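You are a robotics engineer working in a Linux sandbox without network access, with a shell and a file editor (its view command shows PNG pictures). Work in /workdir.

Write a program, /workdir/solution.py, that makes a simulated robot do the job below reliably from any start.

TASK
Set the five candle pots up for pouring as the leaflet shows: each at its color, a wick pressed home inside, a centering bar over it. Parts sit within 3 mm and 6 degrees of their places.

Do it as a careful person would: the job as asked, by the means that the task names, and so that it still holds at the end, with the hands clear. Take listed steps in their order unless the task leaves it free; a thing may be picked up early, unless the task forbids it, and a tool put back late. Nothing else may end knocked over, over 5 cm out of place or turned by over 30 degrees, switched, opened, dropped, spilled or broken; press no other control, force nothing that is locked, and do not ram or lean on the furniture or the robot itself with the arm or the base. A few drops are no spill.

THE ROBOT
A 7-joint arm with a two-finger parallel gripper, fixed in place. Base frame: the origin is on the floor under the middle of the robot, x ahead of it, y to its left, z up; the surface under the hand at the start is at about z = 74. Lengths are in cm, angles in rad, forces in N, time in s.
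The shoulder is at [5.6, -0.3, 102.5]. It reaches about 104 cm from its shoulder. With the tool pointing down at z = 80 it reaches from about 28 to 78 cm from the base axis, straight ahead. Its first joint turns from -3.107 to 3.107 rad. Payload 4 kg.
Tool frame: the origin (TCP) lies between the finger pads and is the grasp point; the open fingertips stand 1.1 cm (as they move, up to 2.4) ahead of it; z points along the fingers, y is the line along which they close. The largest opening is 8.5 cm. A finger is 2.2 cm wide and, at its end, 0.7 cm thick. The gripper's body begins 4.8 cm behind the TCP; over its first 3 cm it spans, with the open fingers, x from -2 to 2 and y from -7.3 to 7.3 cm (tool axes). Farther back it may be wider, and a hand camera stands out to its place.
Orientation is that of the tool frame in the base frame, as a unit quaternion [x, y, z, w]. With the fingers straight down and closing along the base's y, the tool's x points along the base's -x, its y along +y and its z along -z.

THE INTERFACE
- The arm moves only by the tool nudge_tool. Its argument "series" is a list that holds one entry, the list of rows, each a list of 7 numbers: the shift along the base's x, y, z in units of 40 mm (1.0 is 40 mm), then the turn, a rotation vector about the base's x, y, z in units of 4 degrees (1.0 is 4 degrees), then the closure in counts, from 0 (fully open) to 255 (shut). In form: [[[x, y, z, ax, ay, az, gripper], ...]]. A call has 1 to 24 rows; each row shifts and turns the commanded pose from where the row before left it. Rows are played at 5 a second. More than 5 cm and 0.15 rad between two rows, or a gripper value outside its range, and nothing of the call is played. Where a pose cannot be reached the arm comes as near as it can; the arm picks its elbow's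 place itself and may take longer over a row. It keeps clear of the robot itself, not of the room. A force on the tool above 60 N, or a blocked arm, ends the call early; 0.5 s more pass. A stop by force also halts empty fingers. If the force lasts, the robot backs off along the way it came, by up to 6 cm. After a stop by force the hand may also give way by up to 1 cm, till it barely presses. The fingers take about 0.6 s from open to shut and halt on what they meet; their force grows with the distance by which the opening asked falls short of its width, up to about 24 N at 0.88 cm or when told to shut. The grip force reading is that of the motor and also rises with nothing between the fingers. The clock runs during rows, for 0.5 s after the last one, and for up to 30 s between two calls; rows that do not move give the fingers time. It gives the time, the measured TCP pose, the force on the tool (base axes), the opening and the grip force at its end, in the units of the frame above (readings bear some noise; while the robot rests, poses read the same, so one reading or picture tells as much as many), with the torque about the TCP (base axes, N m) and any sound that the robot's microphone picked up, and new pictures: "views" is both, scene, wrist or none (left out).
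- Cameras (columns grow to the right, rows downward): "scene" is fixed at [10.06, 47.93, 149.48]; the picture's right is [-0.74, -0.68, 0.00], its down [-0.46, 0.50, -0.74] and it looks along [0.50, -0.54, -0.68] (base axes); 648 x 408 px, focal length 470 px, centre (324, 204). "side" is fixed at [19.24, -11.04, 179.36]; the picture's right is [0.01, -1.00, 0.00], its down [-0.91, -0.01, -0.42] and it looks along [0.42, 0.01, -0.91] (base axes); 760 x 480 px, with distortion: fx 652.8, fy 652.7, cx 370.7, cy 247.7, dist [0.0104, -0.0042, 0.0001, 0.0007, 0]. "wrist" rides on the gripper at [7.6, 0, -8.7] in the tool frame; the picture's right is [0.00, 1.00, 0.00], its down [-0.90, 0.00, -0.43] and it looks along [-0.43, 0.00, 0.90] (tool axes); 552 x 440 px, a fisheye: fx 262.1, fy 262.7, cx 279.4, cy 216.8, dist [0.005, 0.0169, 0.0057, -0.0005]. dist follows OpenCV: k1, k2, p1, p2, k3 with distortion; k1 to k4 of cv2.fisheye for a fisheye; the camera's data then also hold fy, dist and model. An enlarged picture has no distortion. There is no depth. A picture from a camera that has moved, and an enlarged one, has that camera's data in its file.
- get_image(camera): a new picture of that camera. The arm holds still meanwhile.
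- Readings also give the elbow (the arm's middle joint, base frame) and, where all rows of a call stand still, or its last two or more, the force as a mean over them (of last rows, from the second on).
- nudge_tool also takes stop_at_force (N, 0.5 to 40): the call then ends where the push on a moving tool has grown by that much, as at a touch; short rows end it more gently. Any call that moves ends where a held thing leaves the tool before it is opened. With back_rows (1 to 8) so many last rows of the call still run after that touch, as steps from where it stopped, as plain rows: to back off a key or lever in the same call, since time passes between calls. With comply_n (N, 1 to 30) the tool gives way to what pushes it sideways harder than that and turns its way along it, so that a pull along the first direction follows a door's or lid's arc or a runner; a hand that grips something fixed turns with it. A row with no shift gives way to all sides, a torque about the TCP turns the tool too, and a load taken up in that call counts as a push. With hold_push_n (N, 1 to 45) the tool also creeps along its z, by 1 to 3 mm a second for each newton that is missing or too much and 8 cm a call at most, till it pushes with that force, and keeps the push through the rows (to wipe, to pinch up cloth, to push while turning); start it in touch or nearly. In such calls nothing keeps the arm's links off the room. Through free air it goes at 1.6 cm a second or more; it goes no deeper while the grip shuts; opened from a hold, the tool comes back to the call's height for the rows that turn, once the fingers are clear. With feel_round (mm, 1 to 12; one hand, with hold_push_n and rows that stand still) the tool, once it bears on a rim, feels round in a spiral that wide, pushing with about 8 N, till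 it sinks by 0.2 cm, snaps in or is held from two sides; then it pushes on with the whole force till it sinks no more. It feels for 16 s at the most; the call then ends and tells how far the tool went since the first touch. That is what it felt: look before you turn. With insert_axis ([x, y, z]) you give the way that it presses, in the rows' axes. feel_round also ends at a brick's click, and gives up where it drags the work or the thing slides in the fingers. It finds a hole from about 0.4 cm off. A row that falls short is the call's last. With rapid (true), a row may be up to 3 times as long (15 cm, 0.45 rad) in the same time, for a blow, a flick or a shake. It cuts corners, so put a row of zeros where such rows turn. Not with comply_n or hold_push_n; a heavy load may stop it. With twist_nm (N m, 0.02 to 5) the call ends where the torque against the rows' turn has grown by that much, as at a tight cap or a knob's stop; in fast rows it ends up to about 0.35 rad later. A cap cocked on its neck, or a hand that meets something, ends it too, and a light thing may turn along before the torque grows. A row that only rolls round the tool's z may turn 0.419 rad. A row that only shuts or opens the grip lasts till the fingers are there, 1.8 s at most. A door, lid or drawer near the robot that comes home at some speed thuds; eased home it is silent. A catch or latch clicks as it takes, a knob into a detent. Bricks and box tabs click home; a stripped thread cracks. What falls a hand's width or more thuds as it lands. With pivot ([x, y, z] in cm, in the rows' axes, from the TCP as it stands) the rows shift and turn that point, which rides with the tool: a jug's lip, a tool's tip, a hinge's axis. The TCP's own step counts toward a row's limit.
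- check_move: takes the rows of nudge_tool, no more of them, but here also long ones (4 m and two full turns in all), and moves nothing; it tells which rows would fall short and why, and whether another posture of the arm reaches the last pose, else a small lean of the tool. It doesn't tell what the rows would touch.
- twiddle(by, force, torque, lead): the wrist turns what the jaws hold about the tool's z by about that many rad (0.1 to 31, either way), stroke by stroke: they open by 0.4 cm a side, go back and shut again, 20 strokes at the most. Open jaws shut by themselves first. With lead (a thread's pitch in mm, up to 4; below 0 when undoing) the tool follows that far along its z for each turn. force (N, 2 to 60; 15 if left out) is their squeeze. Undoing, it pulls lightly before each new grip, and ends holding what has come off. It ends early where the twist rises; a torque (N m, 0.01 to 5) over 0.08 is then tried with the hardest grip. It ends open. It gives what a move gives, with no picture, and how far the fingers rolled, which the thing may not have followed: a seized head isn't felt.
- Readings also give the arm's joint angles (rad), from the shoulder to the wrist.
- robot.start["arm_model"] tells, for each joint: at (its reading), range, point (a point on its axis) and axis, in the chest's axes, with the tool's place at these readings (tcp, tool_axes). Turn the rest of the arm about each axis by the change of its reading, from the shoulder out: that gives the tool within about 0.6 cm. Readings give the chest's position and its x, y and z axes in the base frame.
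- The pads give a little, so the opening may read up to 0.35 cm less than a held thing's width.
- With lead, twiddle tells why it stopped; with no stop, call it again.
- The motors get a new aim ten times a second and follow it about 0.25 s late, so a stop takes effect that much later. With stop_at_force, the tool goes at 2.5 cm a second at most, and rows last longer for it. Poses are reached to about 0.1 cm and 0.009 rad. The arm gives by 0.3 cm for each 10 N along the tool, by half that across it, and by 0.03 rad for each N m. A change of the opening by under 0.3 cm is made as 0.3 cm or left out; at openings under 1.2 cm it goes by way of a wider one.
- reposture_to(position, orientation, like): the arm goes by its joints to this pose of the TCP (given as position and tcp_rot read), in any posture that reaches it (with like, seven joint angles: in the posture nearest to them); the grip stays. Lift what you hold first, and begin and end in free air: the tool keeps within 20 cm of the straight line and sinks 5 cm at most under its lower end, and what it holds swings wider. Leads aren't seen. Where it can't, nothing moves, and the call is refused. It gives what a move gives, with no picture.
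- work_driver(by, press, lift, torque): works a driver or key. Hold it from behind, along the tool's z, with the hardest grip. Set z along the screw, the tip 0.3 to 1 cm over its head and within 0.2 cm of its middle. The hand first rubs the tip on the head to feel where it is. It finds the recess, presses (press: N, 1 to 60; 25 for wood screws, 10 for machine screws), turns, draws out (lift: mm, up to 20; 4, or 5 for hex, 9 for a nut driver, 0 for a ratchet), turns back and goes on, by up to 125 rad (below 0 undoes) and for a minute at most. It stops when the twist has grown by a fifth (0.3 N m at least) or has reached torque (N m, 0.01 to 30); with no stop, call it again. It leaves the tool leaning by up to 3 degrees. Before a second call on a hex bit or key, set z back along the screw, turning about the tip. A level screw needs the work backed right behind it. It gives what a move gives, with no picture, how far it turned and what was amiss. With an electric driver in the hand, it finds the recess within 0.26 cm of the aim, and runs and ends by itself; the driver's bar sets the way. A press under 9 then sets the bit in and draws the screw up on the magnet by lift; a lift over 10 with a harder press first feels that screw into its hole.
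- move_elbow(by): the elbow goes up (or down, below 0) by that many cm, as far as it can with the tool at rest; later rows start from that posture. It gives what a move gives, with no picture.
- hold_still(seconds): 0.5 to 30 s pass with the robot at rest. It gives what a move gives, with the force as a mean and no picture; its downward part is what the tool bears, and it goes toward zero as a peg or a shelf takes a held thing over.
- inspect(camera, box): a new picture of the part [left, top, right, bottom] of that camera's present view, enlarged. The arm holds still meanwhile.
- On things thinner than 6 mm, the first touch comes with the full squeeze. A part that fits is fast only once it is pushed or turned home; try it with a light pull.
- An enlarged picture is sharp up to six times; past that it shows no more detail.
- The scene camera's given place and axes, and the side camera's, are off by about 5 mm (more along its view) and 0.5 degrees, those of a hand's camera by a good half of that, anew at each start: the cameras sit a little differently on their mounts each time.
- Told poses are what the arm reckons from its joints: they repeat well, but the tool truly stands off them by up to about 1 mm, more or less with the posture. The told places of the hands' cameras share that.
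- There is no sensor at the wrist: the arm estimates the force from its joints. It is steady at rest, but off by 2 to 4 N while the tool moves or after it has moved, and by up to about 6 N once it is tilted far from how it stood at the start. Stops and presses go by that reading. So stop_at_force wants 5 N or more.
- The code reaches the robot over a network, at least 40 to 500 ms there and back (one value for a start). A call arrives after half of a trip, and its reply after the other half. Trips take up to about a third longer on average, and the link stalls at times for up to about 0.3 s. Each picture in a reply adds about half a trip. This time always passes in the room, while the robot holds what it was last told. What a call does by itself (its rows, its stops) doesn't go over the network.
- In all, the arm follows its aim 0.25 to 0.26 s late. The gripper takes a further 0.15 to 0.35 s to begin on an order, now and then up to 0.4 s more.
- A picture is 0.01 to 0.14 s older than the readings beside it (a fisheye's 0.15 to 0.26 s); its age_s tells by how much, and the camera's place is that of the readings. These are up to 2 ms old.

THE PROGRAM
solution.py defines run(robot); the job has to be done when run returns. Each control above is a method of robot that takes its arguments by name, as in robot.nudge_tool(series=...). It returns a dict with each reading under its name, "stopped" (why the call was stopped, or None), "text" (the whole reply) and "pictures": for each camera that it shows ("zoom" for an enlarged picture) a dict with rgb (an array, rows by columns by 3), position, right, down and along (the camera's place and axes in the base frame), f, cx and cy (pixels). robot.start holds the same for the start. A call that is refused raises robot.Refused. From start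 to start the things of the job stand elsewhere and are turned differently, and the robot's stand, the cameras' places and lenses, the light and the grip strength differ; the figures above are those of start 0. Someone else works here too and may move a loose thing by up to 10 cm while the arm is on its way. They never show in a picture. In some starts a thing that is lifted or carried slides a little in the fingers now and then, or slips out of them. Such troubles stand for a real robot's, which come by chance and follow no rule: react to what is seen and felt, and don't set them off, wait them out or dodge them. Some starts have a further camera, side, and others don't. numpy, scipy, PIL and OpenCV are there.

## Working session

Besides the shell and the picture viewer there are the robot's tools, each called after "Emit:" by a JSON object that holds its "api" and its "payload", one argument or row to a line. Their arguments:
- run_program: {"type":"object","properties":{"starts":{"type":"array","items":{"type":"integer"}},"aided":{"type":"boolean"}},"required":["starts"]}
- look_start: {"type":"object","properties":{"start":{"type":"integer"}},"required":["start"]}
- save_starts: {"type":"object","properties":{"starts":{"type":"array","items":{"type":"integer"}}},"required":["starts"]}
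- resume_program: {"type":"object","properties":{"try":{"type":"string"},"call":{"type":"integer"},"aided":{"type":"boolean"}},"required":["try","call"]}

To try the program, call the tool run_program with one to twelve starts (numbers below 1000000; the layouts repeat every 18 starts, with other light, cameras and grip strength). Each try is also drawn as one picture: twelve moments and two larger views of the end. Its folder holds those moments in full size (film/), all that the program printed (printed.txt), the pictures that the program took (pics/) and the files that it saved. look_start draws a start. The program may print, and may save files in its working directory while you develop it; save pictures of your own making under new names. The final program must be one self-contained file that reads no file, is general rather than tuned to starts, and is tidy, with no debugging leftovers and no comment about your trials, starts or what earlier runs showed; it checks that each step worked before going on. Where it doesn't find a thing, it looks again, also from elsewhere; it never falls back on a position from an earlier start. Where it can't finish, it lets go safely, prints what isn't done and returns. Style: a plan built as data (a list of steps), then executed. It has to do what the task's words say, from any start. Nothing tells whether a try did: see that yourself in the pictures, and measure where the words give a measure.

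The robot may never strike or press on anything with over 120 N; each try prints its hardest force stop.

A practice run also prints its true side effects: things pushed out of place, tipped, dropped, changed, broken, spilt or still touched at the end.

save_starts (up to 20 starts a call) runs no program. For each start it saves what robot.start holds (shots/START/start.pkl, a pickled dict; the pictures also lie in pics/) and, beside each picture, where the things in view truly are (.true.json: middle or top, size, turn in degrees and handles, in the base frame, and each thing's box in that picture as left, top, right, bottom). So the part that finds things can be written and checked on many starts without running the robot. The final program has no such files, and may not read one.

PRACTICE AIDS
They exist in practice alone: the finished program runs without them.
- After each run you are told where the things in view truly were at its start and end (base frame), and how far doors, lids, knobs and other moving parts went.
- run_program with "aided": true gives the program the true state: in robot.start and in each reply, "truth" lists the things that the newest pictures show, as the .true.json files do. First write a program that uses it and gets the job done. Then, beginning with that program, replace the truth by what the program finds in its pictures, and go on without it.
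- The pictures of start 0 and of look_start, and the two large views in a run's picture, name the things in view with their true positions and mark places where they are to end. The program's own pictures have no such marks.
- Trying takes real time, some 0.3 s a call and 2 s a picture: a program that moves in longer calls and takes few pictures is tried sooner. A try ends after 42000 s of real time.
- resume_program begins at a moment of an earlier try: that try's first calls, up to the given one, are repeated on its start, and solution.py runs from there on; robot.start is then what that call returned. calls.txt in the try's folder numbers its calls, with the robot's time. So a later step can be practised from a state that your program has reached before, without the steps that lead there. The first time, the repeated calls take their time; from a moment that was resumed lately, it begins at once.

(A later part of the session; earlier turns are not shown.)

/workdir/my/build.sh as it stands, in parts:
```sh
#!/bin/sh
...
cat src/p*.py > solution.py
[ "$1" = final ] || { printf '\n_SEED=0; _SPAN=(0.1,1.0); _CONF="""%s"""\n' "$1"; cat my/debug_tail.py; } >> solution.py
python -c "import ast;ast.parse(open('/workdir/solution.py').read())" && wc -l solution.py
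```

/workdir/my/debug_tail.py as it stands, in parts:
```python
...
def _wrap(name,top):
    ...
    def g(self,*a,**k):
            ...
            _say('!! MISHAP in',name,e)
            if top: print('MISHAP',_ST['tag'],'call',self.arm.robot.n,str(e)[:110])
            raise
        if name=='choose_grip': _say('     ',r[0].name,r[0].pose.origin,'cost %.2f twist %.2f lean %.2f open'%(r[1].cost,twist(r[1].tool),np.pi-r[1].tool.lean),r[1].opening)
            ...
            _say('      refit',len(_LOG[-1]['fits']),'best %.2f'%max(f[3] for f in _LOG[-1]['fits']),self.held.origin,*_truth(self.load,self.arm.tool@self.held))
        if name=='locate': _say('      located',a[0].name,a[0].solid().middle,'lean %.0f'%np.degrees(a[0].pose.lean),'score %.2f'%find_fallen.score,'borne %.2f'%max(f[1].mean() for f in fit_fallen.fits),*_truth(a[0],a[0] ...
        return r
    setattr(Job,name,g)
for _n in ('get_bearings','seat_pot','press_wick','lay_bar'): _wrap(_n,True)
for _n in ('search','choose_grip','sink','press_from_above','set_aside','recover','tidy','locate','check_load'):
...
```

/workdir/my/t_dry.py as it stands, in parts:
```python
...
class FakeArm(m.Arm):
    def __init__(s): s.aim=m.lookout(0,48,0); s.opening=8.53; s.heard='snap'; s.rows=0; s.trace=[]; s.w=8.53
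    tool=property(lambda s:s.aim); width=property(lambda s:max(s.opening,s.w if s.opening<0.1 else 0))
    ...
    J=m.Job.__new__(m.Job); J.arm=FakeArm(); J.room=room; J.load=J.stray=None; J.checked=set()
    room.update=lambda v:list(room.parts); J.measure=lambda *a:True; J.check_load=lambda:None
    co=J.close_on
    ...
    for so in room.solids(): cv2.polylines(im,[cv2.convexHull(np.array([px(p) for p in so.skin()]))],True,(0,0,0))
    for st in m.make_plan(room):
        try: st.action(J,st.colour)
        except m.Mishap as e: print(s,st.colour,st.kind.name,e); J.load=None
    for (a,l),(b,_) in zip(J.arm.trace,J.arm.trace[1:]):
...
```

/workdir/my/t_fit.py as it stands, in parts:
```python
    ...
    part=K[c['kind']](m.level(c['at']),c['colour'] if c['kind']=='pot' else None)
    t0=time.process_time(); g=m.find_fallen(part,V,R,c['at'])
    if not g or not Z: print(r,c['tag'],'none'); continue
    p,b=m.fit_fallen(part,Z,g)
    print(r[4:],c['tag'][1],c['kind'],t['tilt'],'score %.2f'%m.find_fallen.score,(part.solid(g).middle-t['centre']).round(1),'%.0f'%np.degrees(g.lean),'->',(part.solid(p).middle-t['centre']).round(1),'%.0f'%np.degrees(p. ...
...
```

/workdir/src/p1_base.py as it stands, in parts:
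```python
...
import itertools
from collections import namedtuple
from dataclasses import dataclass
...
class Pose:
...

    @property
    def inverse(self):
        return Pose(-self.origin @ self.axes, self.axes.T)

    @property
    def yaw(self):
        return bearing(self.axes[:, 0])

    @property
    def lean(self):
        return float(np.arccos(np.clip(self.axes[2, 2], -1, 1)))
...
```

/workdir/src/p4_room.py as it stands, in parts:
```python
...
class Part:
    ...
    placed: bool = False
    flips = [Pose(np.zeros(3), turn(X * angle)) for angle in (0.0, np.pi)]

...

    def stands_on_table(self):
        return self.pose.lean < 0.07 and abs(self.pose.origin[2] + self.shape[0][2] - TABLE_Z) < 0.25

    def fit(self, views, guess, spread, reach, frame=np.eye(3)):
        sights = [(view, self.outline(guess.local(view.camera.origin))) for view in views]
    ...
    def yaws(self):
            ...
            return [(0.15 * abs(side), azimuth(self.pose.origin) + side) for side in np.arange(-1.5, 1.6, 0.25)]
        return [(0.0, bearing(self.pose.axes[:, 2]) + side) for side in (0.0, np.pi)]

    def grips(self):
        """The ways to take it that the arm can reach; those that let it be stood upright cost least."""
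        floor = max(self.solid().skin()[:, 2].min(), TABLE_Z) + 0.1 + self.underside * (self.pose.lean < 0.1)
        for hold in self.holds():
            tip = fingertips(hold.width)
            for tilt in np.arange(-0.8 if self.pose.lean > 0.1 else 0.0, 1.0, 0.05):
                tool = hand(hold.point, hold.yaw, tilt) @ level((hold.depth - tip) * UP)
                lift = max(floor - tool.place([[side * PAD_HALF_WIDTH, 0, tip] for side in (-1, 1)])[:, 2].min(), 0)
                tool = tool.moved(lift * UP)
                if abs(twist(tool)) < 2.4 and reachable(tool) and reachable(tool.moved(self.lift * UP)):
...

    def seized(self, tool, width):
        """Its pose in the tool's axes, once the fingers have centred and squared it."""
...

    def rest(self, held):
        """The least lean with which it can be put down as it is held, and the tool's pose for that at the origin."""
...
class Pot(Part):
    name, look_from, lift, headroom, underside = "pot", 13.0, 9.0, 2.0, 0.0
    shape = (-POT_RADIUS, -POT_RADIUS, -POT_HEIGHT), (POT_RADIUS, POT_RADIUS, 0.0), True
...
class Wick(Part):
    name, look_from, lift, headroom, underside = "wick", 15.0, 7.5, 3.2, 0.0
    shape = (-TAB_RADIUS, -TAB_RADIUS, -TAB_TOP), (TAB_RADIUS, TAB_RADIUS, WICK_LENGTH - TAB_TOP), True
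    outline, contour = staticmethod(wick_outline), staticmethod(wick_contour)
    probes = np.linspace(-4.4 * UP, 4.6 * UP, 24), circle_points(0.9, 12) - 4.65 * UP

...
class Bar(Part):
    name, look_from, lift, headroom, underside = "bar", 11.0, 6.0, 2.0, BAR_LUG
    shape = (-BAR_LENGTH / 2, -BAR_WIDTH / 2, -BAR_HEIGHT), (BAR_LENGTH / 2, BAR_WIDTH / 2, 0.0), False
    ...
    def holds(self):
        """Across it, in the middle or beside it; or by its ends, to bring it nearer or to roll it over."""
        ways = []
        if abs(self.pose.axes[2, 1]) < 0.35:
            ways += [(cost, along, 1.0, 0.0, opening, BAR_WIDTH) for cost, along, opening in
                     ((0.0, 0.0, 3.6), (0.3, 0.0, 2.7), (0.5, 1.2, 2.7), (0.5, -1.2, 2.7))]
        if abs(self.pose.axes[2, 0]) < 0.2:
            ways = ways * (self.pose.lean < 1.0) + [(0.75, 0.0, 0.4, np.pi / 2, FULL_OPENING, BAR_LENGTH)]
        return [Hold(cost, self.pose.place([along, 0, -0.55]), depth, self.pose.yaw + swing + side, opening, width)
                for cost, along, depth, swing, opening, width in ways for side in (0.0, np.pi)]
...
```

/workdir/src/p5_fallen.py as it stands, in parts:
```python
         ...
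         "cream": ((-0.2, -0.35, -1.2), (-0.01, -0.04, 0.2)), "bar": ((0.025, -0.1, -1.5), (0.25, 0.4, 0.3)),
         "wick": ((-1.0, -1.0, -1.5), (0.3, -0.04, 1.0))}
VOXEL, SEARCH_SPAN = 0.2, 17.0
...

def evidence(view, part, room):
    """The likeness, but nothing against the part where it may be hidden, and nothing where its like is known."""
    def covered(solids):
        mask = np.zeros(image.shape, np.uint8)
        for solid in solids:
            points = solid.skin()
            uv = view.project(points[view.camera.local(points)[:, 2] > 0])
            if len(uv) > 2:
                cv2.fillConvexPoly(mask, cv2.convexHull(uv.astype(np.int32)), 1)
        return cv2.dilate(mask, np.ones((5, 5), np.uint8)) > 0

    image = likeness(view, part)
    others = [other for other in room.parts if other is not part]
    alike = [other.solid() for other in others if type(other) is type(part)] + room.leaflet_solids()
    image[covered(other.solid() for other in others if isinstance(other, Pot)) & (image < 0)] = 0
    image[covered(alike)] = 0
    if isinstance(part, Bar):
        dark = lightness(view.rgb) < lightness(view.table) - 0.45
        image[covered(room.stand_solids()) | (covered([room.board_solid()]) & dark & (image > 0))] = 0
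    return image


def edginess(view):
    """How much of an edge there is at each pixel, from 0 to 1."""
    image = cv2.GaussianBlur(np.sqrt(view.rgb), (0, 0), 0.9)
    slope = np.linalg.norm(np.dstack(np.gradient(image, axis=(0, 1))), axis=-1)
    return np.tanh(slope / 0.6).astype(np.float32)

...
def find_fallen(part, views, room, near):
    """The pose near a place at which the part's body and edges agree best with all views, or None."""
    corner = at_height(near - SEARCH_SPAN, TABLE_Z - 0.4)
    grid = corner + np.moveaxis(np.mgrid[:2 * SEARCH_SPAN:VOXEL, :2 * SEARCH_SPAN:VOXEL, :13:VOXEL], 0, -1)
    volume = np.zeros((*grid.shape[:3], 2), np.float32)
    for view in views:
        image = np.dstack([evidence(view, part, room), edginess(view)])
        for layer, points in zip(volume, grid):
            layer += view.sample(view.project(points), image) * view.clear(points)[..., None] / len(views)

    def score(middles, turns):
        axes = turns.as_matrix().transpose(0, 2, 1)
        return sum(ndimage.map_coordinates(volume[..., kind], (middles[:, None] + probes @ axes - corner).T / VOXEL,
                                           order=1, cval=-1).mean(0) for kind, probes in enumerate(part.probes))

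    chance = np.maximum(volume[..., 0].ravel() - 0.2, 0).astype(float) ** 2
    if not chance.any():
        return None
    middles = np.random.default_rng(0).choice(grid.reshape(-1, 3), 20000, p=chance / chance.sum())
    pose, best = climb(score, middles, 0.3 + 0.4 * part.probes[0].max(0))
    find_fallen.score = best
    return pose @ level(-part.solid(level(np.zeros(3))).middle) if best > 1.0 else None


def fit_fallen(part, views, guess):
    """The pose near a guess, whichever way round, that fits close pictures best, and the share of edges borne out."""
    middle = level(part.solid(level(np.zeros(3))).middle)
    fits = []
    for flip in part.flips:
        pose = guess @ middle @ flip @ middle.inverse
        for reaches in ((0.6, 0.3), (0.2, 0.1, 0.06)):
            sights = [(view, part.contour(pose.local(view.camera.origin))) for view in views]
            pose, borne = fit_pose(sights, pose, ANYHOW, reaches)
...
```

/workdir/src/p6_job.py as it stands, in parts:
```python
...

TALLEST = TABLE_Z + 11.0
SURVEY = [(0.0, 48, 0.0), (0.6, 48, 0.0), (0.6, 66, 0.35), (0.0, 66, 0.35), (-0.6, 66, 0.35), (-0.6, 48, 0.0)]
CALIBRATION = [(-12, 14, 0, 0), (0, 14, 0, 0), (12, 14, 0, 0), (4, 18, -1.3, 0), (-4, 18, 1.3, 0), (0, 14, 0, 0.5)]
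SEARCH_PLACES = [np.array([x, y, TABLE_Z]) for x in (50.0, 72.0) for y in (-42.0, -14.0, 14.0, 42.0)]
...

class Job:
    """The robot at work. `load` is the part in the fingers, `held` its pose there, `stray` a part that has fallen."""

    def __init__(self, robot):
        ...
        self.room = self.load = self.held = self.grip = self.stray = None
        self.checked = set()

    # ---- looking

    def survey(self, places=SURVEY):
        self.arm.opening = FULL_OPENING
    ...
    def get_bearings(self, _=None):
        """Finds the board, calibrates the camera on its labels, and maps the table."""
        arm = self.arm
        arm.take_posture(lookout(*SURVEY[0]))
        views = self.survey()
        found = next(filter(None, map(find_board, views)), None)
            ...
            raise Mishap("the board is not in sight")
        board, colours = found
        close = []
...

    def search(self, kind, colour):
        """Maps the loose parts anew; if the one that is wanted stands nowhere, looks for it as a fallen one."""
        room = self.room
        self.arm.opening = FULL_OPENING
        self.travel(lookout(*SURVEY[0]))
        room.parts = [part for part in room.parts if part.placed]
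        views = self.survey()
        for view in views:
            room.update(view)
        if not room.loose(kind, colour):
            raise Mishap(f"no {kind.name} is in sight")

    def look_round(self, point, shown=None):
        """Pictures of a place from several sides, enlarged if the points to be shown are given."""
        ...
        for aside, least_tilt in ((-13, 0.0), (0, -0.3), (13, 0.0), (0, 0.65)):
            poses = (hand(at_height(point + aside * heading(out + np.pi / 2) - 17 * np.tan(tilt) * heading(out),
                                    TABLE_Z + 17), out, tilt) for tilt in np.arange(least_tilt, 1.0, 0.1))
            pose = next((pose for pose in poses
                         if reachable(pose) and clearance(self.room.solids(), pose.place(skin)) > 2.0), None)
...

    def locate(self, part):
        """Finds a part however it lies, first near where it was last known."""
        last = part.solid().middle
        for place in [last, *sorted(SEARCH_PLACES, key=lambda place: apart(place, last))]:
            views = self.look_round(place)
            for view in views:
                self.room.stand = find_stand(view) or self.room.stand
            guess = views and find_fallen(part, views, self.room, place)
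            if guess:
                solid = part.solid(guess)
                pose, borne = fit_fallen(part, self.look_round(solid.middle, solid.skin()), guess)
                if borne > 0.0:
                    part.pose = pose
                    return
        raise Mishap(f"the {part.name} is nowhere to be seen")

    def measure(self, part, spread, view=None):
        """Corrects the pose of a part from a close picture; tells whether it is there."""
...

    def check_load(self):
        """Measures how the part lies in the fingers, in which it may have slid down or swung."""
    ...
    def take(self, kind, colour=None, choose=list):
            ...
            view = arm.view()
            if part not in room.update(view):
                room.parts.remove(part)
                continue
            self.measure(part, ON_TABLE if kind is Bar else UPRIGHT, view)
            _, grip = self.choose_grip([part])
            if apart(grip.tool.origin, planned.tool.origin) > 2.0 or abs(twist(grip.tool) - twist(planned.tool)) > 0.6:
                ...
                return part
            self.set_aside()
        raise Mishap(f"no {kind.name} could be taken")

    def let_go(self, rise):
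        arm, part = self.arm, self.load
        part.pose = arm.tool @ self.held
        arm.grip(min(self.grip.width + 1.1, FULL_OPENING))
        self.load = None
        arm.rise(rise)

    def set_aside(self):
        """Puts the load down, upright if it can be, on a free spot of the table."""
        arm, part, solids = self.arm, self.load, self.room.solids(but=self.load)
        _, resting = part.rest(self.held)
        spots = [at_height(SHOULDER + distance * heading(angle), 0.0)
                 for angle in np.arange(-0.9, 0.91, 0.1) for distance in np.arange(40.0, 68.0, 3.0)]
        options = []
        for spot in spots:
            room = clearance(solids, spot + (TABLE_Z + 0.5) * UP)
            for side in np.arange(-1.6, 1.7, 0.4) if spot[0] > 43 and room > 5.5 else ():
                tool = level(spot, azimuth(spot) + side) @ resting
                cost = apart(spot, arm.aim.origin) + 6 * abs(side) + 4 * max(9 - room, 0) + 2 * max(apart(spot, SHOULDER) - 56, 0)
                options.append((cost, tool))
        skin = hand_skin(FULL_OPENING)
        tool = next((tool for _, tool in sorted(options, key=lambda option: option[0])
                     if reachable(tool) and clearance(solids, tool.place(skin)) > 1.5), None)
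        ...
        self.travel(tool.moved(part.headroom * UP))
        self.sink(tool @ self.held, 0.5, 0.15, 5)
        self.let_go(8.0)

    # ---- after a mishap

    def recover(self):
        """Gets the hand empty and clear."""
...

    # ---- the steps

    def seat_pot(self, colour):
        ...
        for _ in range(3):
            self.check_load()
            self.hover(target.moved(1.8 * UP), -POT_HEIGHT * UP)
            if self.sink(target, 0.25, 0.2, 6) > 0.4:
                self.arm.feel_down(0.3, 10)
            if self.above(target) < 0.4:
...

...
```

View /workdir/my/a.png

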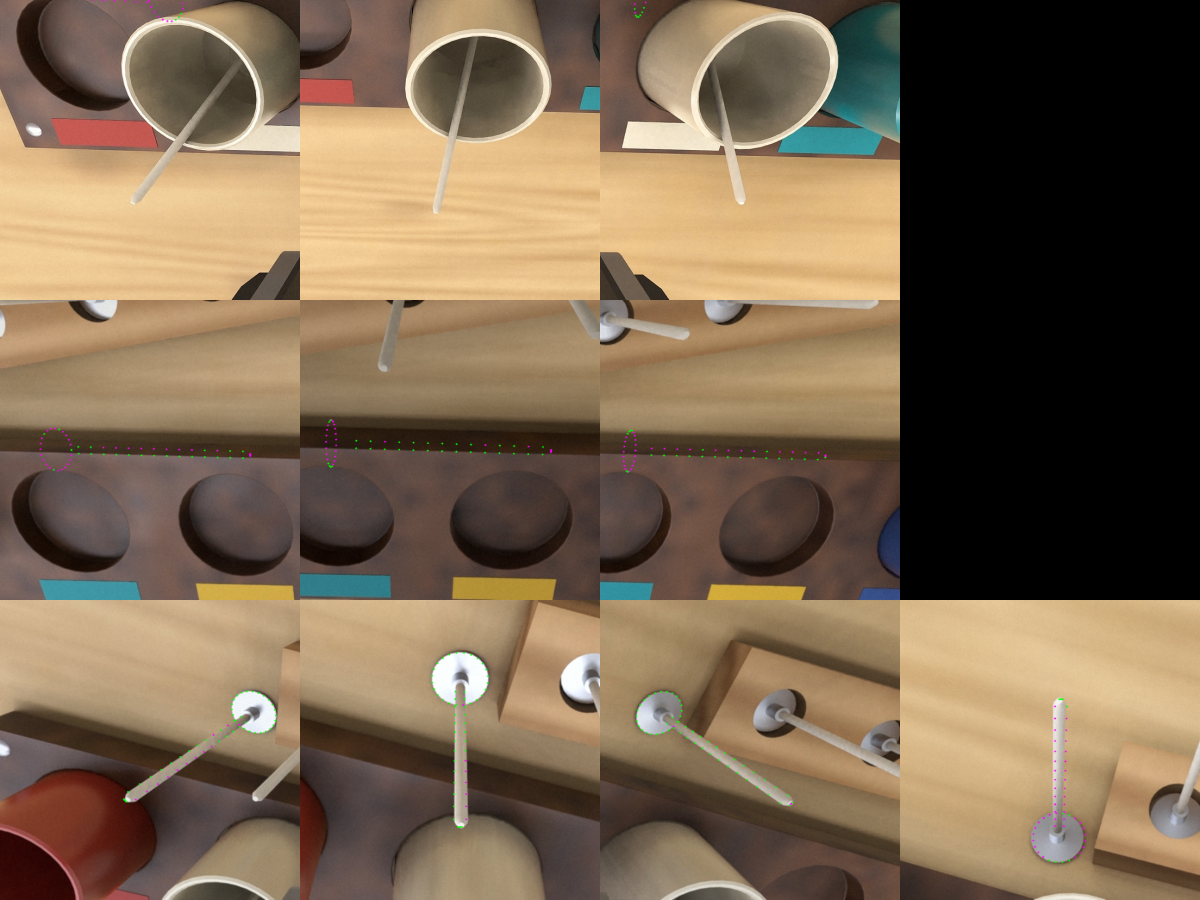

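```bash
cd /workdir && python - <<'E'
s=open('src/p5_fallen.py').read()
s=s.replace('"wick": ((-1.0, -1.0, -1.5)','"wick": ((-1.0, -1.0, -0.55)')
old=s[s.index('def fit_fallen('):]
s=s.replace(old,'''def sights_of(part, pose, views, solids):
    """Each view that shows some of the part, with the edges that no solid hides from it."""
    for view in views:
        outline = part.contour(pose.local(view.camera.origin))
        rays = np.linspace(pose.place(outline.points), view.camera.origin, 40)
        free = np.all([solid.distance(rays) > -0.2 for solid in solids], axis=(0, 1))
        if free.sum() > 5:
            yield view, only(outline, free)


def fit_fallen(part, views, room, guess):
    """The pose near a guess, whichever way round, that fits close pictures best, or None."""
    solids = [room.board_solid(), *room.stand_solids(),
              *(other.solid() for other in room.parts if isinstance(other, Pot) and other is not part)]
    middle, best, most = level(part.middle), None, 5.0
    fit_fallen.fits = []
    for flip in part.flips:
        pose, borne = guess @ middle @ flip @ middle.inverse, np.zeros(1)
        for reaches in ((0.6, 0.3), (0.2, 0.1, 0.06)):
            if sights := list(sights_of(part, pose, views, solids)):
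                pose, borne = fit_pose(sights, pose, ANYHOW, reaches)
        fit_fallen.fits.append((pose, borne))
        if (borne - 0.5).sum() > most and borne.mean() > 0.55:
            best, most = pose, (borne - 0.5).sum()
    return best
''').replace("level(-part.solid(level(np.zeros(3))).middle)","level(-part.middle)")
open('src/p5_fallen.py','w').write(s)

s=open('src/p4_room.py').read()
old=s[s.index('    def stands_on_table'):s.index('    def fit(')]
s=s.replace(old,'''    @property
    def middle(self):
        return np.mean(self.shape[:2], axis=0)

    def stands_ready(self):
        """Whether it stands upright where parts are taken from."""
        height = self.pose.origin[2] + self.shape[0][2] - TABLE_Z
        return self.pose.lean < 0.08 and any(abs(height - floor) < 0.3 for floor in self.floors)

''')
old=s[s.index('    def seized('):s.index('    def rest(')]
s=s.replace(old,'''    def top_side(self, held, width):
        return held.axes[:, 2]

    def seized(self, tool, width):
        """Its pose in the tool's axes, once the fingers have centred and squared it."""
        held = tool.inverse @ self.pose
        x, _, z = self.top_side(held, width)
        axes = turn(Y * np.arctan2(x, z)) @ turn(UP * (np.pi / 2 if width == BAR_LENGTH else np.pi))
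        return Pose(held.place(self.middle) * [1, 0, 1], axes) @ level(-self.middle)

''')
s=s.replace('''headroom, underside = "pot", 13.0, 9.0, 2.0, 0.0''','''headroom, underside, floors = "pot", 13.0, 9.0, 2.0, 0.0, [0.0]''')
s=s.replace('''headroom, underside = "wick", 15.0, 7.5, 3.2, 0.0''','''headroom, underside, floors = "wick", 15.0, 7.5, 3.2, 0.0, [0.0, STAND_FLOOR]''')
s=s.replace('''headroom, underside = "bar", 11.0, 6.0, 2.0, BAR_LUG''','''headroom, underside, floors = "bar", 11.0, 6.0, 2.0, BAR_LUG, [0.0]''')
old=s[s.index('        """Across it, in the middle'):s.index('        return [Hold(cost, self.pose.place([along, 0, -0.55])')]
s=s.replace(old,'''        """Across it, in the middle or beside it; or by its ends, to bring it nearer or to roll it over."""
        spots = [(0.0, 0.0, 3.6), (0.3, 0.0, 2.7), (0.5, 1.2, 2.7), (0.5, -1.2, 2.7)]
        spots += [(0.8, 2.7, 2.7), (0.8, -2.7, 2.7)] * (self.pose.lean > 0.1)
        extra, width = (0.0, BAR_WIDTH) if abs(self.pose.axes[2, 1]) < 0.6 else (3.5, BAR_HEIGHT)
        ways = [(cost + extra, along, 1.0, 0.0, opening, width) for cost, along, opening in spots]
        ways += [(0.75, 0.0, 0.4, np.pi / 2, FULL_OPENING, BAR_LENGTH)] * (abs(self.pose.axes[2, 0]) < 0.2).item()
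''')
s=s.replace('''for side in (0.0, np.pi)]


# ---------------------------------------------------------------- the room''','''for side in (0.0, np.pi)]

    def top_side(self, held, width):
        """A bar that is held across while it lies on its side is carried like an upright one."""
        if width == BAR_LENGTH:
            return held.axes[:, 2]
        square = np.cross(Y, held.axes[:, 0])
        return square * np.sign(square @ (held.axes[:, 2] - 0.5 * UP))


# ---------------------------------------------------------------- the room''')
open('src/p4_room.py','w').write(s)

s=open('src/p6_job.py').read()
old=s[s.index('    def survey('):s.index('        board, colours = found')]
s=s.replace(old,'''    def survey(self, places):
        self.arm.opening = FULL_OPENING
        views = []
        for place in places:
            self.arm.move(lookout(*place))
            views.append(self.arm.view())
        return views

    def get_bearings(self):
        """Finds the board, calibrates the camera on its labels, and maps the table."""
        arm, views = self.arm, []
        arm.take_posture(HOME)
        for places in (SURVEY, SECOND_SURVEY):
            views += self.survey(places)
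            if found := next(filter(None, map(find_board, views[::-1 if self.upsets else 1])), None):
                break
        else:
            raise Mishap("the board is not in sight")
''')
old=s[s.index('    def search('):s.index('    def look_round(')]
s=s.replace(old,'''    def search(self, kind, colour):
        """Maps the loose parts anew; if the one that is wanted stands nowhere, it counts as fallen."""
        room = self.room
        self.arm.opening = FULL_OPENING
        self.travel(HOME)
        room.parts = [part for part in room.parts if part.placed]
        for view in self.survey(SURVEY):
            room.update(view)
        if not room.loose(kind, colour):
            self.stray = kind(room.board, colour)
            raise Mishap(f"no {kind.name} stands anywhere")

''')
old=s[s.index('    def locate('):s.index('    def measure(')]
s=s.replace(old,'''    def locate(self, part):
        """Looks for a part however it lies, first where it was last known; tells whether it was found."""
        room, last = self.room, part.solid().middle
        for place in [last, *sorted(SEARCH_PLACES, key=lambda place: apart(place, last))]:
            views = self.look_round(place)
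            room.stand = next(filter(None, map(find_stand, views)), room.stand)
            if guess := find_fallen(part, views, room, place):
                solid = part.solid(guess)
                if pose := fit_fallen(part, self.look_round(solid.middle, solid.skin()), room, guess):
                    part.pose = pose
                    return True
        return False

''')
s=s.replace('''        arm = self.arm
        arm.opening = grip.opening
        arm.move(within_reach(grip.tool.at_height(arm.aim.origin[2])))''','''        arm = self.arm
        arm.opening, self.stray = grip.opening, part
        arm.move(within_reach(grip.tool.at_height(arm.aim.origin[2])))''')
s=s.replace('''            if part not in room.update(view):
                room.parts.remove(part)
                continue
            self.measure(part, ON_TABLE if kind is Bar else UPRIGHT, view)
''','''            seen = part in room.update(view)
            if not (self.measure(part, ON_TABLE if kind is Bar else UPRIGHT, view) or seen) or not part.stands_ready():
                room.parts.remove(part)
                continue
''')
s=s.replace('''            self.set_aside()
        raise Mishap(f"no {kind.name} could be taken")''','''            self.set_aside()
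            self.stray = None
        raise Mishap(f"no {kind.name} could be taken")''')
old=s[s.index('    def set_aside('):s.index('        skin = hand_skin(FULL_OPENING)\n        tool = next')]
s=s.replace(old,'''    def set_aside(self):
        """Puts the load down on a free spot of the table: upright, or else lying so that it is easy to stand up."""
        arm, part, solids = self.arm, self.load, self.room.solids(but=self.load)
        lean, resting = part.rest(self.held)
        handy = np.pi / 2 if lean or self.grip.width == BAR_HEIGHT else 0.0
        options = []
        for angle, distance in itertools.product(np.arange(-0.9, 0.91, 0.1), np.arange(40.0, 68.0, 3.0)):
            spot = at_height(SHOULDER + distance * heading(angle), 0.0)
            room = clearance(solids, spot + (TABLE_Z + 0.5) * UP)
            cost = apart(spot, arm.aim.origin) + 4 * max(9 - room, 0) + 2 * max(distance - 56, 0)
            if spot[0] > 43 and room > 5.5:
                options += [(cost + 12 * abs(abs(side) - handy), level(spot, angle + side) @ resting)
                            for side in np.arange(-1.6, 1.7, 0.4)]
''')
old=s[s.index('    def recover('):s.index('    # ---- the steps')]
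s=s.replace(old,'''    def attempt(self, action, *details):
        """Tells whether an action went through."""
        try:
            action(*details)
        except (Mishap, self.arm.robot.Refused) as trouble:
            print(f"Trouble: {trouble}")
            self.upsets += 1
            return False
        return True

    def recover(self):
        """Gets the hand empty and clear."""
        arm = self.arm
        self.checked.clear()
        arm.play([arm.aim] * 3)
        if self.load and self.holding() and not self.attempt(self.set_aside) and self.load and self.holding():
            arm.lower(TABLE_Z, 0.3, 5)
        if self.load:
            self.load.pose, self.load = arm.tool @ self.held, None
        arm.grip(min(arm.width + 0.8, FULL_OPENING))
        arm.rise(max(TALLEST + 3.0 - arm.aim.origin[2], 0.0))
        if self.room:
            self.straighten_arm()

    def straighten_arm(self):
        if self.arm.contorted:
            self.travel(HOME)
            self.arm.take_posture(HOME)

    def tidy(self):
        """Finds the stray part; unless it stands ready, takes it and puts it down as near to upright as can be."""
        part, room = self.stray, self.room
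        room.parts = [other for other in room.parts if other is not part]
        if not self.locate(part):
            self.stray = None
            raise Mishap(f"the {part.name} is nowhere to be seen")
        room.parts.append(part)
        if part.stands_ready():
            self.stray = None
            return
        self.straighten_arm()
        _, grip = self.choose_grip([part])
        self.arm.opening = grip.opening
        self.travel(grip.tool.moved(part.lift * UP))
        self.close_on(part, grip)
        self.set_aside()
        self.straighten_arm()

''')
s=s.replace('''            self.stray = pot
            raise Mishap("the pot does not sit in its socket")
        pot.placed = True
''','''            raise Mishap("the pot does not sit in its socket")
        pot.placed, self.stray = True, None
''')
s=s.replace('''        self.check_load()
        arm.move(self.tool_for(target.moved(7.0 * UP)))
''','''        self.check_load()
        if not self.sits(pot, room.socket(colour), UPRIGHT):
            raise Mishap("the pot is no longer in its socket")
        arm.move(self.tool_for(target.moved(7.0 * UP)))
''')
s=s.replace('''            self.stray = wick
            self.press_from_above''','''            self.press_from_above''')
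s=s.replace('''        pot.pose = target
        if not self.measure(pot, UPRIGHT) or apart(pot.pose.origin, target.origin) > 0.3:
            raise Mishap("the pot does not sit in its socket")
        pot.placed, self.stray = True, None
''','''        pot.pose = target
        if not self.sits(pot, target, UPRIGHT):
            raise Mishap("the pot does not sit in its socket")
        self.stray = None
''')
s=s.replace('''    def check_load(self):''','''    def sits(self, part, target, spread):
        """Looks whether a part is in its place."""
        part.placed = (self.measure(part, spread) and apart(part.pose.origin, target.origin) < 0.3
                       and abs(wrap(part.pose.yaw - target.yaw, np.pi)) < 0.09)
        return part.placed

    def check_load(self):''')
old=s[s.index('        if not self.measure(bar, ON_TABLE) or'):]
s=s.replace(old,'''        if not self.sits(bar, target, ON_TABLE):
            raise Mishap("the bar does not sit on its pot")
        bar.colour, self.stray = colour, None

    def check(self, colour):
        """Looks whether a finished pot is still as it should be."""
        pot, bar = self.room.placed(Pot, colour), self.room.placed(Bar, colour)
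        target = pot.pose.moved((BAR_HEIGHT - BAR_LUG) * UP)
        self.arm.opening = FULL_OPENING
        self.travel(hand(target.origin + 9.0 * UP, target.yaw))
        if not self.sits(bar, target, ON_TABLE):
            bar.colour, self.stray = None, bar
            raise Mishap("the bar no longer sits on its pot")
        self.checked.add(colour)

    def done(self, kind, colour):
        return colour in self.checked if kind is None else bool(self.room.placed(kind, colour))


# A step is done once the part of its kind is placed at its colour, and it needs the part of another kind there.
Step = namedtuple("Step", "words action colour kind needs")


def make_plan(room):
    def distance(colour):
        return min((apart(pot.pose.origin, SHOULDER) for pot in room.loose(Pot, colour)), default=np.inf)

    nearest_first = sorted(room.colours, key=distance)
    return ([Step("seat the {} pot", Job.seat_pot, colour, Pot, None) for colour in nearest_first]
            + [Step("press a wick into the {} pot", Job.press_wick, colour, Wick, Pot) for colour in room.colours]
            + [Step("lay a bar on the {} pot", Job.lay_bar, colour, Bar, Wick) for colour in room.colours[::-1]]
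            + [Step("check the {} pot", Job.check, colour, None, Bar) for colour in room.colours])


def execute(job, plan):
    """Does the first step that is due until none is left; after a mishap, clears the hand and picks up."""
    tries = Counter()

    def due(step):
        return (tries[step] < TRIES and not job.done(step.kind, step.colour)
                and (step.needs is None or job.done(step.needs, step.colour)))

    while step := next(filter(due, plan), None):
        tries[step] += 1
        if job.attempt(step.action, job, step.colour):
            continue
        job.attempt(job.recover)
        for _ in range(2 * TRIES):
            if job.stray and not job.attempt(job.tidy):
                job.attempt(job.recover)
        job.stray = None


def run(robot):
    job = Job(robot)
    for _ in range(TRIES):
        if job.attempt(job.get_bearings):
            break
        job.attempt(job.recover)
    else:
        print("Nothing is done: the board was not found.")
        return
    plan = make_plan(job.room)
    execute(job, plan)
    job.attempt(job.travel, HOME)
    undone = [step.words.format(step.colour) for step in plan if not job.done(step.kind, step.colour)]
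    print(f"Not done: {'; '.join(undone)}." if undone else "All five pots are set up.")
''')
s=s.replace("        self.checked = set()\n","        self.checked, self.upsets = set(), 0\n")
s=s.replace("CALIBRATION = [","SECOND_SURVEY = [(angle, 56, 0.15) for angle in (-0.3, -0.1, 0.1, 0.3)]\nCALIBRATION = [")
s=s.replace("TALLEST = TABLE_Z + 11.0\n","TRIES = 4\nTALLEST = TABLE_Z + 11.0\n")
s=s.replace('''

class Job:''','''

HOME = lookout(*SURVEY[0])


class Job:''')
open('src/p6_job.py','w').write(s)
s=open('src/p1_base.py').read()
s=s.replace("from collections import namedtuple","from collections import Counter, namedtuple")
open('src/p1_base.py','w').write(s)
s=open('my/t_fit.py').read()
s=s.replace("p,b=m.fit_fallen(part,Z,g)","p=m.fit_fallen(part,Z,R,g)\n    if not p: print(r,c['tag'],'no fit',(part.solid(g).middle-t['centre']).round(1),'%.2f'%m.find_fallen.score); continue")
open('my/t_fit.py','w').write(s)
s=open('my/debug_tail.py').read()
s=s.replace("if name=='locate':","if name=='locate' and r:").replace("            if top: print('MISHAP',_ST['tag'],'call',self.arm.robot.n,str(e)[:110])\n","            if top or name=='tidy': print('#%d'%self.arm.robot.n,name,end=' ')\n").replace("'press_wick','lay_bar'): _wrap","'press_wick','lay_bar','check'): _wrap")
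open('my/debug_tail.py','w').write(s)
E
cd my; python t_fit.py wick,pot,bar 017_start6 017_start7 017_start9; python t_fall.py 016_start1 016_start2 016_start5 013_start11 | grep wick; python t_dry.py 0 2>&1 | tail -3
```

```text
start6 red pot 0 score 1.64 [ 0.2 -0.2 -0. ] 176 -> [ 0.  -0.1 -0. ] 0 180(0.82)@0 89(0.74)@180 3.0s
017_start6 ['press_wick', 'cream'] no fit [-2.7 -3.3 -1.9] 1.35
start6 teal bar 90 score 1.69 [ 0.2 -0.3  0.1] 82 -> [ 0.1 -0.2  0. ] 88 117(0.82)@88 48(0.62)@84 40(0.61)@89 7.0s
start6 yellow bar 90 score 1.43 [ 0.  -0.3 -0.1] 140 -> [ 0.  -0.1 -0.1] 90 108(0.80)@90 108(0.80)@90 80(0.81)@90 5.8s
start6 blue bar 0 score 1.74 [16.2  7.5  0.2] 89 -> [16.   7.5  0.3] 88 112(0.81)@88 112(0.81)@88 92(0.72)@92 6.5s
start7 teal pot 0 score 1.82 [-0.1 -0.1 -0.1] 2 -> [-0.1 -0.1 -0. ] 0 170(0.87)@0 82(0.76)@179 2.7s
start7 yellow pot 90 score 1.35 [ 0.1 -0.  -0.4] 90 -> [ 0.   0.  -0.1] 91 114(0.77)@91 78(0.67)@89 2.6s
017_start7 ['press_wick', 'blue'] no fit [-2.4  3.3 -1.2] 1.23
start7 cream bar 90 score 1.72 [-0.   0.  -0.2] 123 -> [-0.1 -0.1 -0.1] 89 102(0.80)@89 101(0.80)@89 74(0.79)@90 5.6s
start9 teal pot 0 score 1.76 [0.  0.1 0.3] 180 -> [-0.   0.1  0. ] 0 132(0.72)@0 66(0.66)@180 2.9s
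start9 blue pot 0 score 1.72 [ 0.1  0.1 -0. ] 1 -> [0.1 0.1 0. ] 0 184(0.80)@0 80(0.69)@180 3.0s
start9 yellow pot 90 score 1.45 [ 0.1  0.5 -0.5] 89 -> [ 0.1  0.1 -0. ] 92 88(0.71)@92 47(0.59)@90 2.9s
start9 red wick 0 score 1.45 [-0.   0.3  0. ] 1 -> [-0.   0.2  0. ] 0 44(0.70)@0 -14(0.44)@180 2.3s
start9 cream bar 0 score 1.63 [0.8 0.3 0. ] 84 -> [ 0.   0.1 -0. ] 1 90(0.86)@1 88(0.86)@1 86(0.84)@0 5.7s
016_start1 ['press_wick', 'yellow'] [77.5, -10.1, 75.2] 103 score 1.78 [-0.2 -0.   0.1] 102 2.0s
016_start2 ['press_wick', 'blue'] [69.1, -27.4, 74.6] 95 score 1.74 [ 0.   0.1 -0. ] 95 2.2s
016_start2 ['press_wick', 'teal'] [65.8, -14.3, 76.2] 99 score 1.82 [-0.   0.   0.1] 99 1.8s
016_start5 ['press_wick', 'blue'] [73.4, -12.7, 75.5] 96 score 1.55 [0.2 0.  0.1] 94 1.9s
016_start5 ['press_wick', 'red'] [62.9, 11.7, 80.7] 0 score 1.78 [ 0.1 -0.   0.1] 0 1.7s
013_start11 ['press_wick', 'yellow'] [74.4, -16.0, 79.5] 0 score 1.44 [0.1 0.2 0.3] 1 1.9s
    short, self.touched = miss > (2.0 if self.touched else 0.8), bool(stopped)
                                         ^^^^^^^^^^^^
AttributeError: 'FakeArm' object has no attribute 'touched'
```

```bash
cd /workdir && python - <<'E'
s=open('src/p5_fallen.py').read()
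s=s.replace('"wick": ((-1.0, -1.0, -0.55)','"wick": ((-1.0, -1.0, -1.5)')
old=s[s.index('def evidence('):s.index('def edginess(')]
s=s.replace(old,'''def evidence(view, part, room):
    """The likeness, but nothing against the part where a pot may hide it, and nothing where its like is known."""
    def covered(shapes):
        mask = np.zeros(image.shape, np.uint8)
        for points in shapes:
            uv = view.project(points[view.camera.local(points)[:, 2] > 0])
            if len(uv) > 1:
                cv2.fillConvexPoly(mask, cv2.convexHull(uv.astype(np.int32)), 1)
        return cv2.dilate(mask, np.ones((5, 5), np.uint8)) > 0

    image = likeness(view, part)
    others = [other for other in room.parts if other is not part]
    pots = [other for other in others if isinstance(other, Pot)]
    behind_pot = covered(pot.solid().skin() for pot in pots)
    alike = [other.solid() for other in others if type(other) is type(part)] + room.leaflet_solids()
    alike = [solid.skin() for solid in alike + room.stand_solids() * isinstance(part, Bar)]
    if isinstance(part, Wick):
        rim = circle_points(2.65, 32)
        alike += [pot.pose.place(pair) for pot in pots for pair in zip(rim, np.roll(rim, 1, 0))]
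    if not isinstance(part, Pot):
        dark = lightness(view.rgb) < lightness(view.table) - 0.45
        image[covered([room.board_solid().skin()]) & ~behind_pot & dark & (image > 0)] = 0
    image[covered(alike) | (behind_pot & (image < 0))] = 0
    return image


''')
old=s[s.index('    def score(middles, turns):\n        axes'):s.index('def sights_of(')]
s=s.replace(old,'''    def score(middles, turns):
        axes = turns.as_matrix().transpose(0, 2, 1)
        body, edges = (ndimage.map_coordinates(values, (middles[:, None] + probes @ axes - corner).T / VOXEL,
                                               order=1, cval=-1).mean(0) for values, probes in zip(volume, part.probes))
        return body + part.edge_weight * (edges - 0.7)

    for _ in range(3):
        spots = volume[0] > 0.2
        if not spots.any():
            return
        chance = (volume[0][spots].astype(float) - 0.2) ** 2
        middles = np.random.default_rng(0).choice(grid[spots], 20000, p=chance / chance.sum())
        pose, best = climb(score, middles, 0.3 + 0.4 * part.probes[0].max(0))
        find_fallen.score = best
        if best < 0.25:
            return
        pose = pose @ level(-part.middle)
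        yield pose
        volume[0][spots] *= part.solid(pose).distance(grid[spots]) > 0


''')
s=s.replace('''    volume = np.zeros((*grid.shape[:3], 2), np.float32)
''','''    volume = np.zeros((2, *grid.shape[:3]), np.float32)
''').replace('''        for layer, points in zip(volume, grid):
            layer += view.sample(view.project(points), image) * view.clear(points)[..., None] / len(views)
''','''        for index, points in enumerate(grid):
            volume[:, index] += np.moveaxis(view.sample(view.project(points), image), -1, 0) * view.clear(points)
    volume /= max(len(views), 1)
''').replace('''"""The pose near a place at which the part's body and edges agree best with all views, or None."""''','''"""Poses near a place at which the part's body and edges agree with all views, the likeliest first."""''')
open('src/p5_fallen.py','w').write(s)
s=open('src/p4_room.py').read()
s=s.replace("    flips = [Pose(np.zeros(3), turn(X * angle))","    edge_weight = 1.0\n    flips = [Pose(np.zeros(3), turn(X * angle))")
s=s.replace("    probes = np.linspace(-4.4","    edge_weight = 0.3\n    probes = np.linspace(-4.4")
open('src/p4_room.py','w').write(s)
s=open('src/p6_job.py').read()
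s=s.replace("            if guess := find_fallen(part, views, room, place):","            for guess in find_fallen(part, views, room, place):")
open('src/p6_job.py','w').write(s)
s=open('my/t_fit.py').read()
s=s.replace("g=m.find_fallen(part,V,R,c['at'])","g=next(m.find_fallen(part,V,R,c['at']),None)")
open('my/t_fit.py','w').write(s)
s=open('my/t_fall.py').read()
s=s[:s.index("    t0=time")]+'''    print(r[2:],c['tag'][1],c['kind'],t['tilt'],*['| %.2f %s %.0f'%(m.find_fallen.score,(part.solid(p).middle-t['centre']).round(1),np.degrees(p.lean)) for p in m.find_fallen(part,V,R,c['at'])],'last %.2f'%m.find_fallen.score)
'''
open('my/t_fall.py','w').write(s)
s=open('my/t_dry.py').read()
s=s.replace("s.rows=0;","s.rows=0; s.touched=False;").replace("J.measure=lambda *a:True;","J.measure=lambda *a:True; J.upsets=0;").replace("st.kind.name,e","st.words,e")
open('my/t_dry.py','w').write(s)
E
cd my; python t_fall.py 016_start1 016_start2 016_start5 013_start11 017_start6 017_start7 017_start9; python t_fit.py wick 017_start6;  python t_dry.py 0 2>&1 | tail -3
```

```text
6_start1 blue pot 0 | 1.06 [-0.  -0.1 -0.2] 4 | 0.30 [0.3 0.6 2.5] 143 last 0.13
6_start1 yellow wick 103 | 0.98 [-0.2 -0.   0.2] 103 | 0.27 [-3.7  0.4  4.1] 13 last 0.20
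6_start1 red bar 90 | 0.69 [ 0.7 -0.3 -0.2] 104 | 0.36 [ 0.4 -0.1  0.5] 144 last 0.18
6_start1 cream bar 90 | 1.02 [ 0. -0. -0.] 91 | 0.77 [-0.1  0.2  1.5] 91 | 0.60 [ 0.3 -0.7  0.2] 88 last 0.60
6_start1 teal bar 0 | 0.97 [ 0.1 -0.1  0.2] 56 | 0.85 [ 0.8 -0.8 -0.1] 67 | 0.75 [ 0.6 -0.4  1.7] 75 last 0.75
6_start2 yellow pot 0 | 1.00 [0.4 0.  0.5] 174 | 0.29 [-1.2  0.2  1.1] 157 last 0.17
6_start2 red pot 0 | 0.83 [-0.4 -0.1 -0. ] 6 last 0.23
6_start2 blue wick 95 | 0.99 [-0.   0.1  0. ] 95 | 0.79 [ 6.2 17.   0.5] 101 | 0.30 [-11.5  16.6   4.2] 41 last 0.30
6_start2 teal wick 99 | 1.02 [-0.   0.   0.1] 99 | 0.62 [ 7.5  5.4 -0.4] 105 | 0.40 [-9.3 13.   0.8] 137 last 0.40
6_start5 blue wick 96 | 0.75 [ 0.1 -0.   0. ] 97 last 0.24
6_start5 red wick 0 | 0.92 [ 0.1 -0.   0.1] 0 | 0.44 [-3.2 -1.4 -4.4] 84 | 0.42 [-0.4 -5.1 -2.5] 174 last 0.42
6_start5 cream bar 56 | 0.90 [0.1 0.1 0.3] 82 | 0.62 [ 0.2 -0.6 -0.2] 91 | 0.58 [ 6.7 -2.3  2.5] 90 last 0.58
6_start5 teal bar 0 | 0.88 [ 0.1 -0.1  0.2] 101 | 0.43 [ 0.4 -0.3  1.7] 98 | 0.47 [ 0.7  0.3 -0.2] 93 last 0.47
6_start5 yellow bar 0 | 0.98 [0.3 0.  0.2] 101 | 0.74 [ 1.2 -0.3  0.7] 99 | 0.53 [ 0.7 -0.6  1.4] 28 last 0.53
3_start11 yellow wick 0 | 0.64 [ 0.1  0.3 -0. ] 2 | 0.30 [-12.3  -7.6  -1.2] 11 last 0.22
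7_start6 red pot 0 | 0.94 [ 0.2 -0.2 -0. ] 176 | 0.35 [-0.1 -0.5  5.4] 8 last 0.11
7_start6 cream wick 31 | 0.58 [-1.   0.3  1.9] 32 | 0.58 [ 5.1  7.  -3.8] 90 | 0.37 [-1.2 -0.2 -2. ] 155 last 0.37
7_start6 teal bar 90 | 0.99 [ 0.2 -0.3  0.1] 82 | 0.70 [ 0.5 -0.8 -0.3] 99 | 0.58 [0.2 0.1 1.6] 90 last 0.58
7_start6 yellow bar 90 | 0.73 [ 0.  -0.4 -0.1] 71 | 0.56 [13.6 -6.   2.6] 80 | 0.51 [ 0.8 -1.3  1.5] 72 last 0.51
7_start6 blue bar 0 | 1.04 [15.9  7.5  0.3] 93 | 0.86 [16.1  7.1  0.8] 55 | 0.76 [-0.4 -0.3  0.2] 56 last 0.76
7_start7 teal pot 0 | 1.12 [-0.1 -0.1 -0.1] 2 | 0.27 [1.4 0.1 3.9] 144 last 0.12
7_start7 yellow pot 90 | 0.64 [ 0.2 -0.5 -0.2] 88 last 0.15
7_start7 blue wick 0 | 0.59 [-0.2 -0.1 -1. ] 175 | 0.60 [ 3.5 11.5 -4.2] 90 | 0.41 [-1.7 15.1 -1.9] 138 last 0.41
7_start7 cream bar 90 | 1.02 [-0.   0.  -0.2] 123 | 0.73 [ 0.4 -0.3  1.2] 96 | 0.53 [ 0.3 -0.6 -0.2] 117 last 0.53
7_start9 teal pot 0 | 1.06 [-0.   0.1  0.2] 178 | 0.29 [-0.7  0.1  3. ] 146 last 0.09
7_start9 blue pot 0 | 1.02 [ 0.1  0.1 -0.1] 1 | 0.27 [0.3 0.2 5.4] 177 last 0.11
7_start9 yellow pot 90 | 0.75 [ 0.1  0.5 -0.5] 91 last 0.21
7_start9 red wick 0 | 0.74 [-0.1  0.3  0. ] 3 | 0.25 [-8.3  0.1 -0.6] 31 last 0.22
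7_start9 cream bar 0 | 0.93 [0.8 0.3 0. ] 83 | 0.68 [ 0.7 -0.   0.7] 55 | 0.40 [-0.   0.  -0.6] 6 last 0.40
017_start6 ['press_wick', 'cream'] no fit [-1.   0.3  1.9] 0.58
    part.placed = (self.measure(part, spread) and apart(part.pose.origin, target.origin) < 0.3
                                                        ^^^^^^^^^
AttributeError: 'NoneType' object has no attribute 'pose'Traceback (most recent call last):
  File "/workdir/my/t_fit.py", line 18, in <module>
    cv2.imwrite('a.png',mosaic(ims,4))
                        ~~~~~~^^^^^^^
  File "/workdir/my/mosaic.py", line 3, in mosaic
    h=max(i.shape[0] for i in ims); w=max(i.shape[1] for i in ims)
ValueError: max() iterable argument is empty
```

```bash
cd /workdir && python - <<'E'
s=open('src/p5_fallen.py').read()
s=s.replace("        return body + part.edge_weight * (edges - 0.7)\n","        return body + part.edge_weight * (edges - 0.7) - 0.03 * (middles[:, 2] - TABLE_Z)\n")
s=s.replace('''"""Poses near a place at which the part's body and edges agree with all views, the likeliest first."""''','''"""Poses near a place at which the part's body and edges agree with all views; the best and lowest first."""''')
s=s.replace("if best < 0.25:","if best < 0.2:")
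open('src/p5_fallen.py','w').write(s)
s=open('src/p6_job.py').read()
old=s[s.index("            poses = (hand(at_height(point + aside"):s.index("            pose = next((pose for pose in poses")]
s=s.replace(old,'''            beside = at_height(point, max(point[2] + 14, TABLE_Z + 18)) + aside * heading(out + np.pi / 2)
            poses = (hand(beside - 17 * np.tan(tilt) * heading(out), out, tilt)
                     for tilt in np.arange(least_tilt, 1.0, 0.1))
''')
s=s.replace("        room, last = self.room, part.solid().middle\n","        room, last = self.room, at_height(part.solid().middle, TABLE_Z + 5)\n")
open('src/p6_job.py','w').write(s)
s=open('my/t_dry.py').read()
s=s.replace("    for st in m.make_plan(room):\n","    for st in m.make_plan(room):\n        if st.needs and not J.done(st.needs,st.colour): print('skip',st.words); continue\n")
open('my/t_dry.py','w').write(s)
E
cd my; python t_fall.py 016_start5 013_start11 017_start6 017_start7 | grep wick; python t_fit.py wick 017_start6 017_start9;  python t_dry.py 0 2>&1 | tail -5
```

```text
6_start5 blue wick 96 | 0.70 [0.1 0.  0. ] 97 last 0.13
6_start5 red wick 0 | 0.71 [ 0.1 -0.   0.1] 0 | 0.41 [-0.2 -3.8 -6. ] 104 | 0.33 [-4.4 -2.2 -6.2] 100 last 0.33
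3_start11 yellow wick 0 | 0.50 [ 0.1  0.3 -1.2] 2 last 0.15
7_start6 cream wick 31 | 0.38 [ 0.8 -0.4 -1.1] 33 | 0.52 [ 5.1  7.1 -3.8] 90 | 0.28 [-1.4  0.5 -2.5] 144 last 0.28
7_start7 blue wick 0 | 0.45 [-0.1 -0.1 -1.4] 176 | 0.54 [ 3.5 11.5 -4.2] 90 | 0.28 [-2.7  0.5 -2.4] 156 last 0.28
017_start6 ['press_wick', 'cream'] no fit [ 0.8 -0.4 -1.1] 0.38
start9 red wick 0 score 0.60 [-0.1  0.3 -0.4] 3 -> [-0.   0.2  0. ] 0 48(0.71)@0 -1(0.50)@180 2.1s
0 blue lay a bar on the {} pot no bar stands anywhere
skip check the {} pot
0 [5, 5, 5] rows 1433 cpu 5
```

```bash
cd /workdir && python - <<'E'
s=open('src/p5_fallen.py').read()
s=s.replace('''    volume /= max(len(views), 1)
''','''    volume /= max(len(views), 1)
    low = grid[0, 0, :, 2] < TABLE_Z + SOCKET_FLOOR + POT_FLOOR
    volume[0][..., low] -= 2 * (room.board_solid().distance(grid[:, :, low]) < -0.5)
''')
open('src/p5_fallen.py','w').write(s)
s=open('src/p4_room.py').read()
s=s.replace("    edge_weight = 0.3\n","    edge_weight = 0.3\n    flips = [flip.moved(along * UP) for along in (0.0, -0.8, 0.8) for flip in Part.flips]\n")
open('src/p4_room.py','w').write(s)
s=open('src/p6_job.py').read()
s=s.replace('''        self.sink(tool @ self.held, 0.5, 0.15, 5)
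        self.let_go(8.0)
''','''        self.sink(tool @ self.held, 1.5, 0.15, 5)
        self.let_go(tool @ self.held, 8.0)
''')
s=s.replace('''    def let_go(self, rise):
        arm, part = self.arm, self.load
        part.pose = arm.tool @ self.held
        arm.grip(min(self.grip.width + 1.1, FULL_OPENING))
        self.load = None
        arm.rise(rise)
''','''    def let_go(self, pose, rise):
        self.arm.grip(min(self.grip.width + 1.1, FULL_OPENING))
        self.load.pose, self.load = pose, None
        self.arm.rise(rise)
''')
s=s.replace('''        self.let_go(7.0)
        pot.pose = target
''','''        self.let_go(target, 7.0)
''').replace("self.let_go(6.0)","self.let_go(target, 6.0)").replace("self.let_go(7.0)","self.let_go(self.arm.tool @ self.held, 7.0)")
s=s.replace("wick.pose, wick.colour, wick.placed, self.stray = target, colour, True, None","wick.colour, wick.placed, self.stray = colour, True, None")
open('src/p6_job.py','w').write(s)
E
cd my; python t_fit.py wick 017_start6 017_start9;  python t_dry.py 0 2>&1 | tail -5; cd ..; sh my/build.sh '_DROP.update(pot=0.4,wick=0.4,bar=0.4); _TIP.update(pot=1.0,bar=0.5); _SEED=1'
```

```text
start6 cream wick 31 score 0.36 [-1.   0.3  1.8] 31 -> [-0.6  0.1  1.1] 31 10(0.67)@31 4(0.56)@32 1(0.51)@31 2.5s
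start9 red wick 0 score 0.60 [-0.1  0.3 -0.4] 3 -> [-0.   0.2  0. ] 0 46(0.71)@0 46(0.71)@0 46(0.71)@0 2.7s
0 [5, 5, 5] rows 1429 cpu 5
1744 solution.py
```

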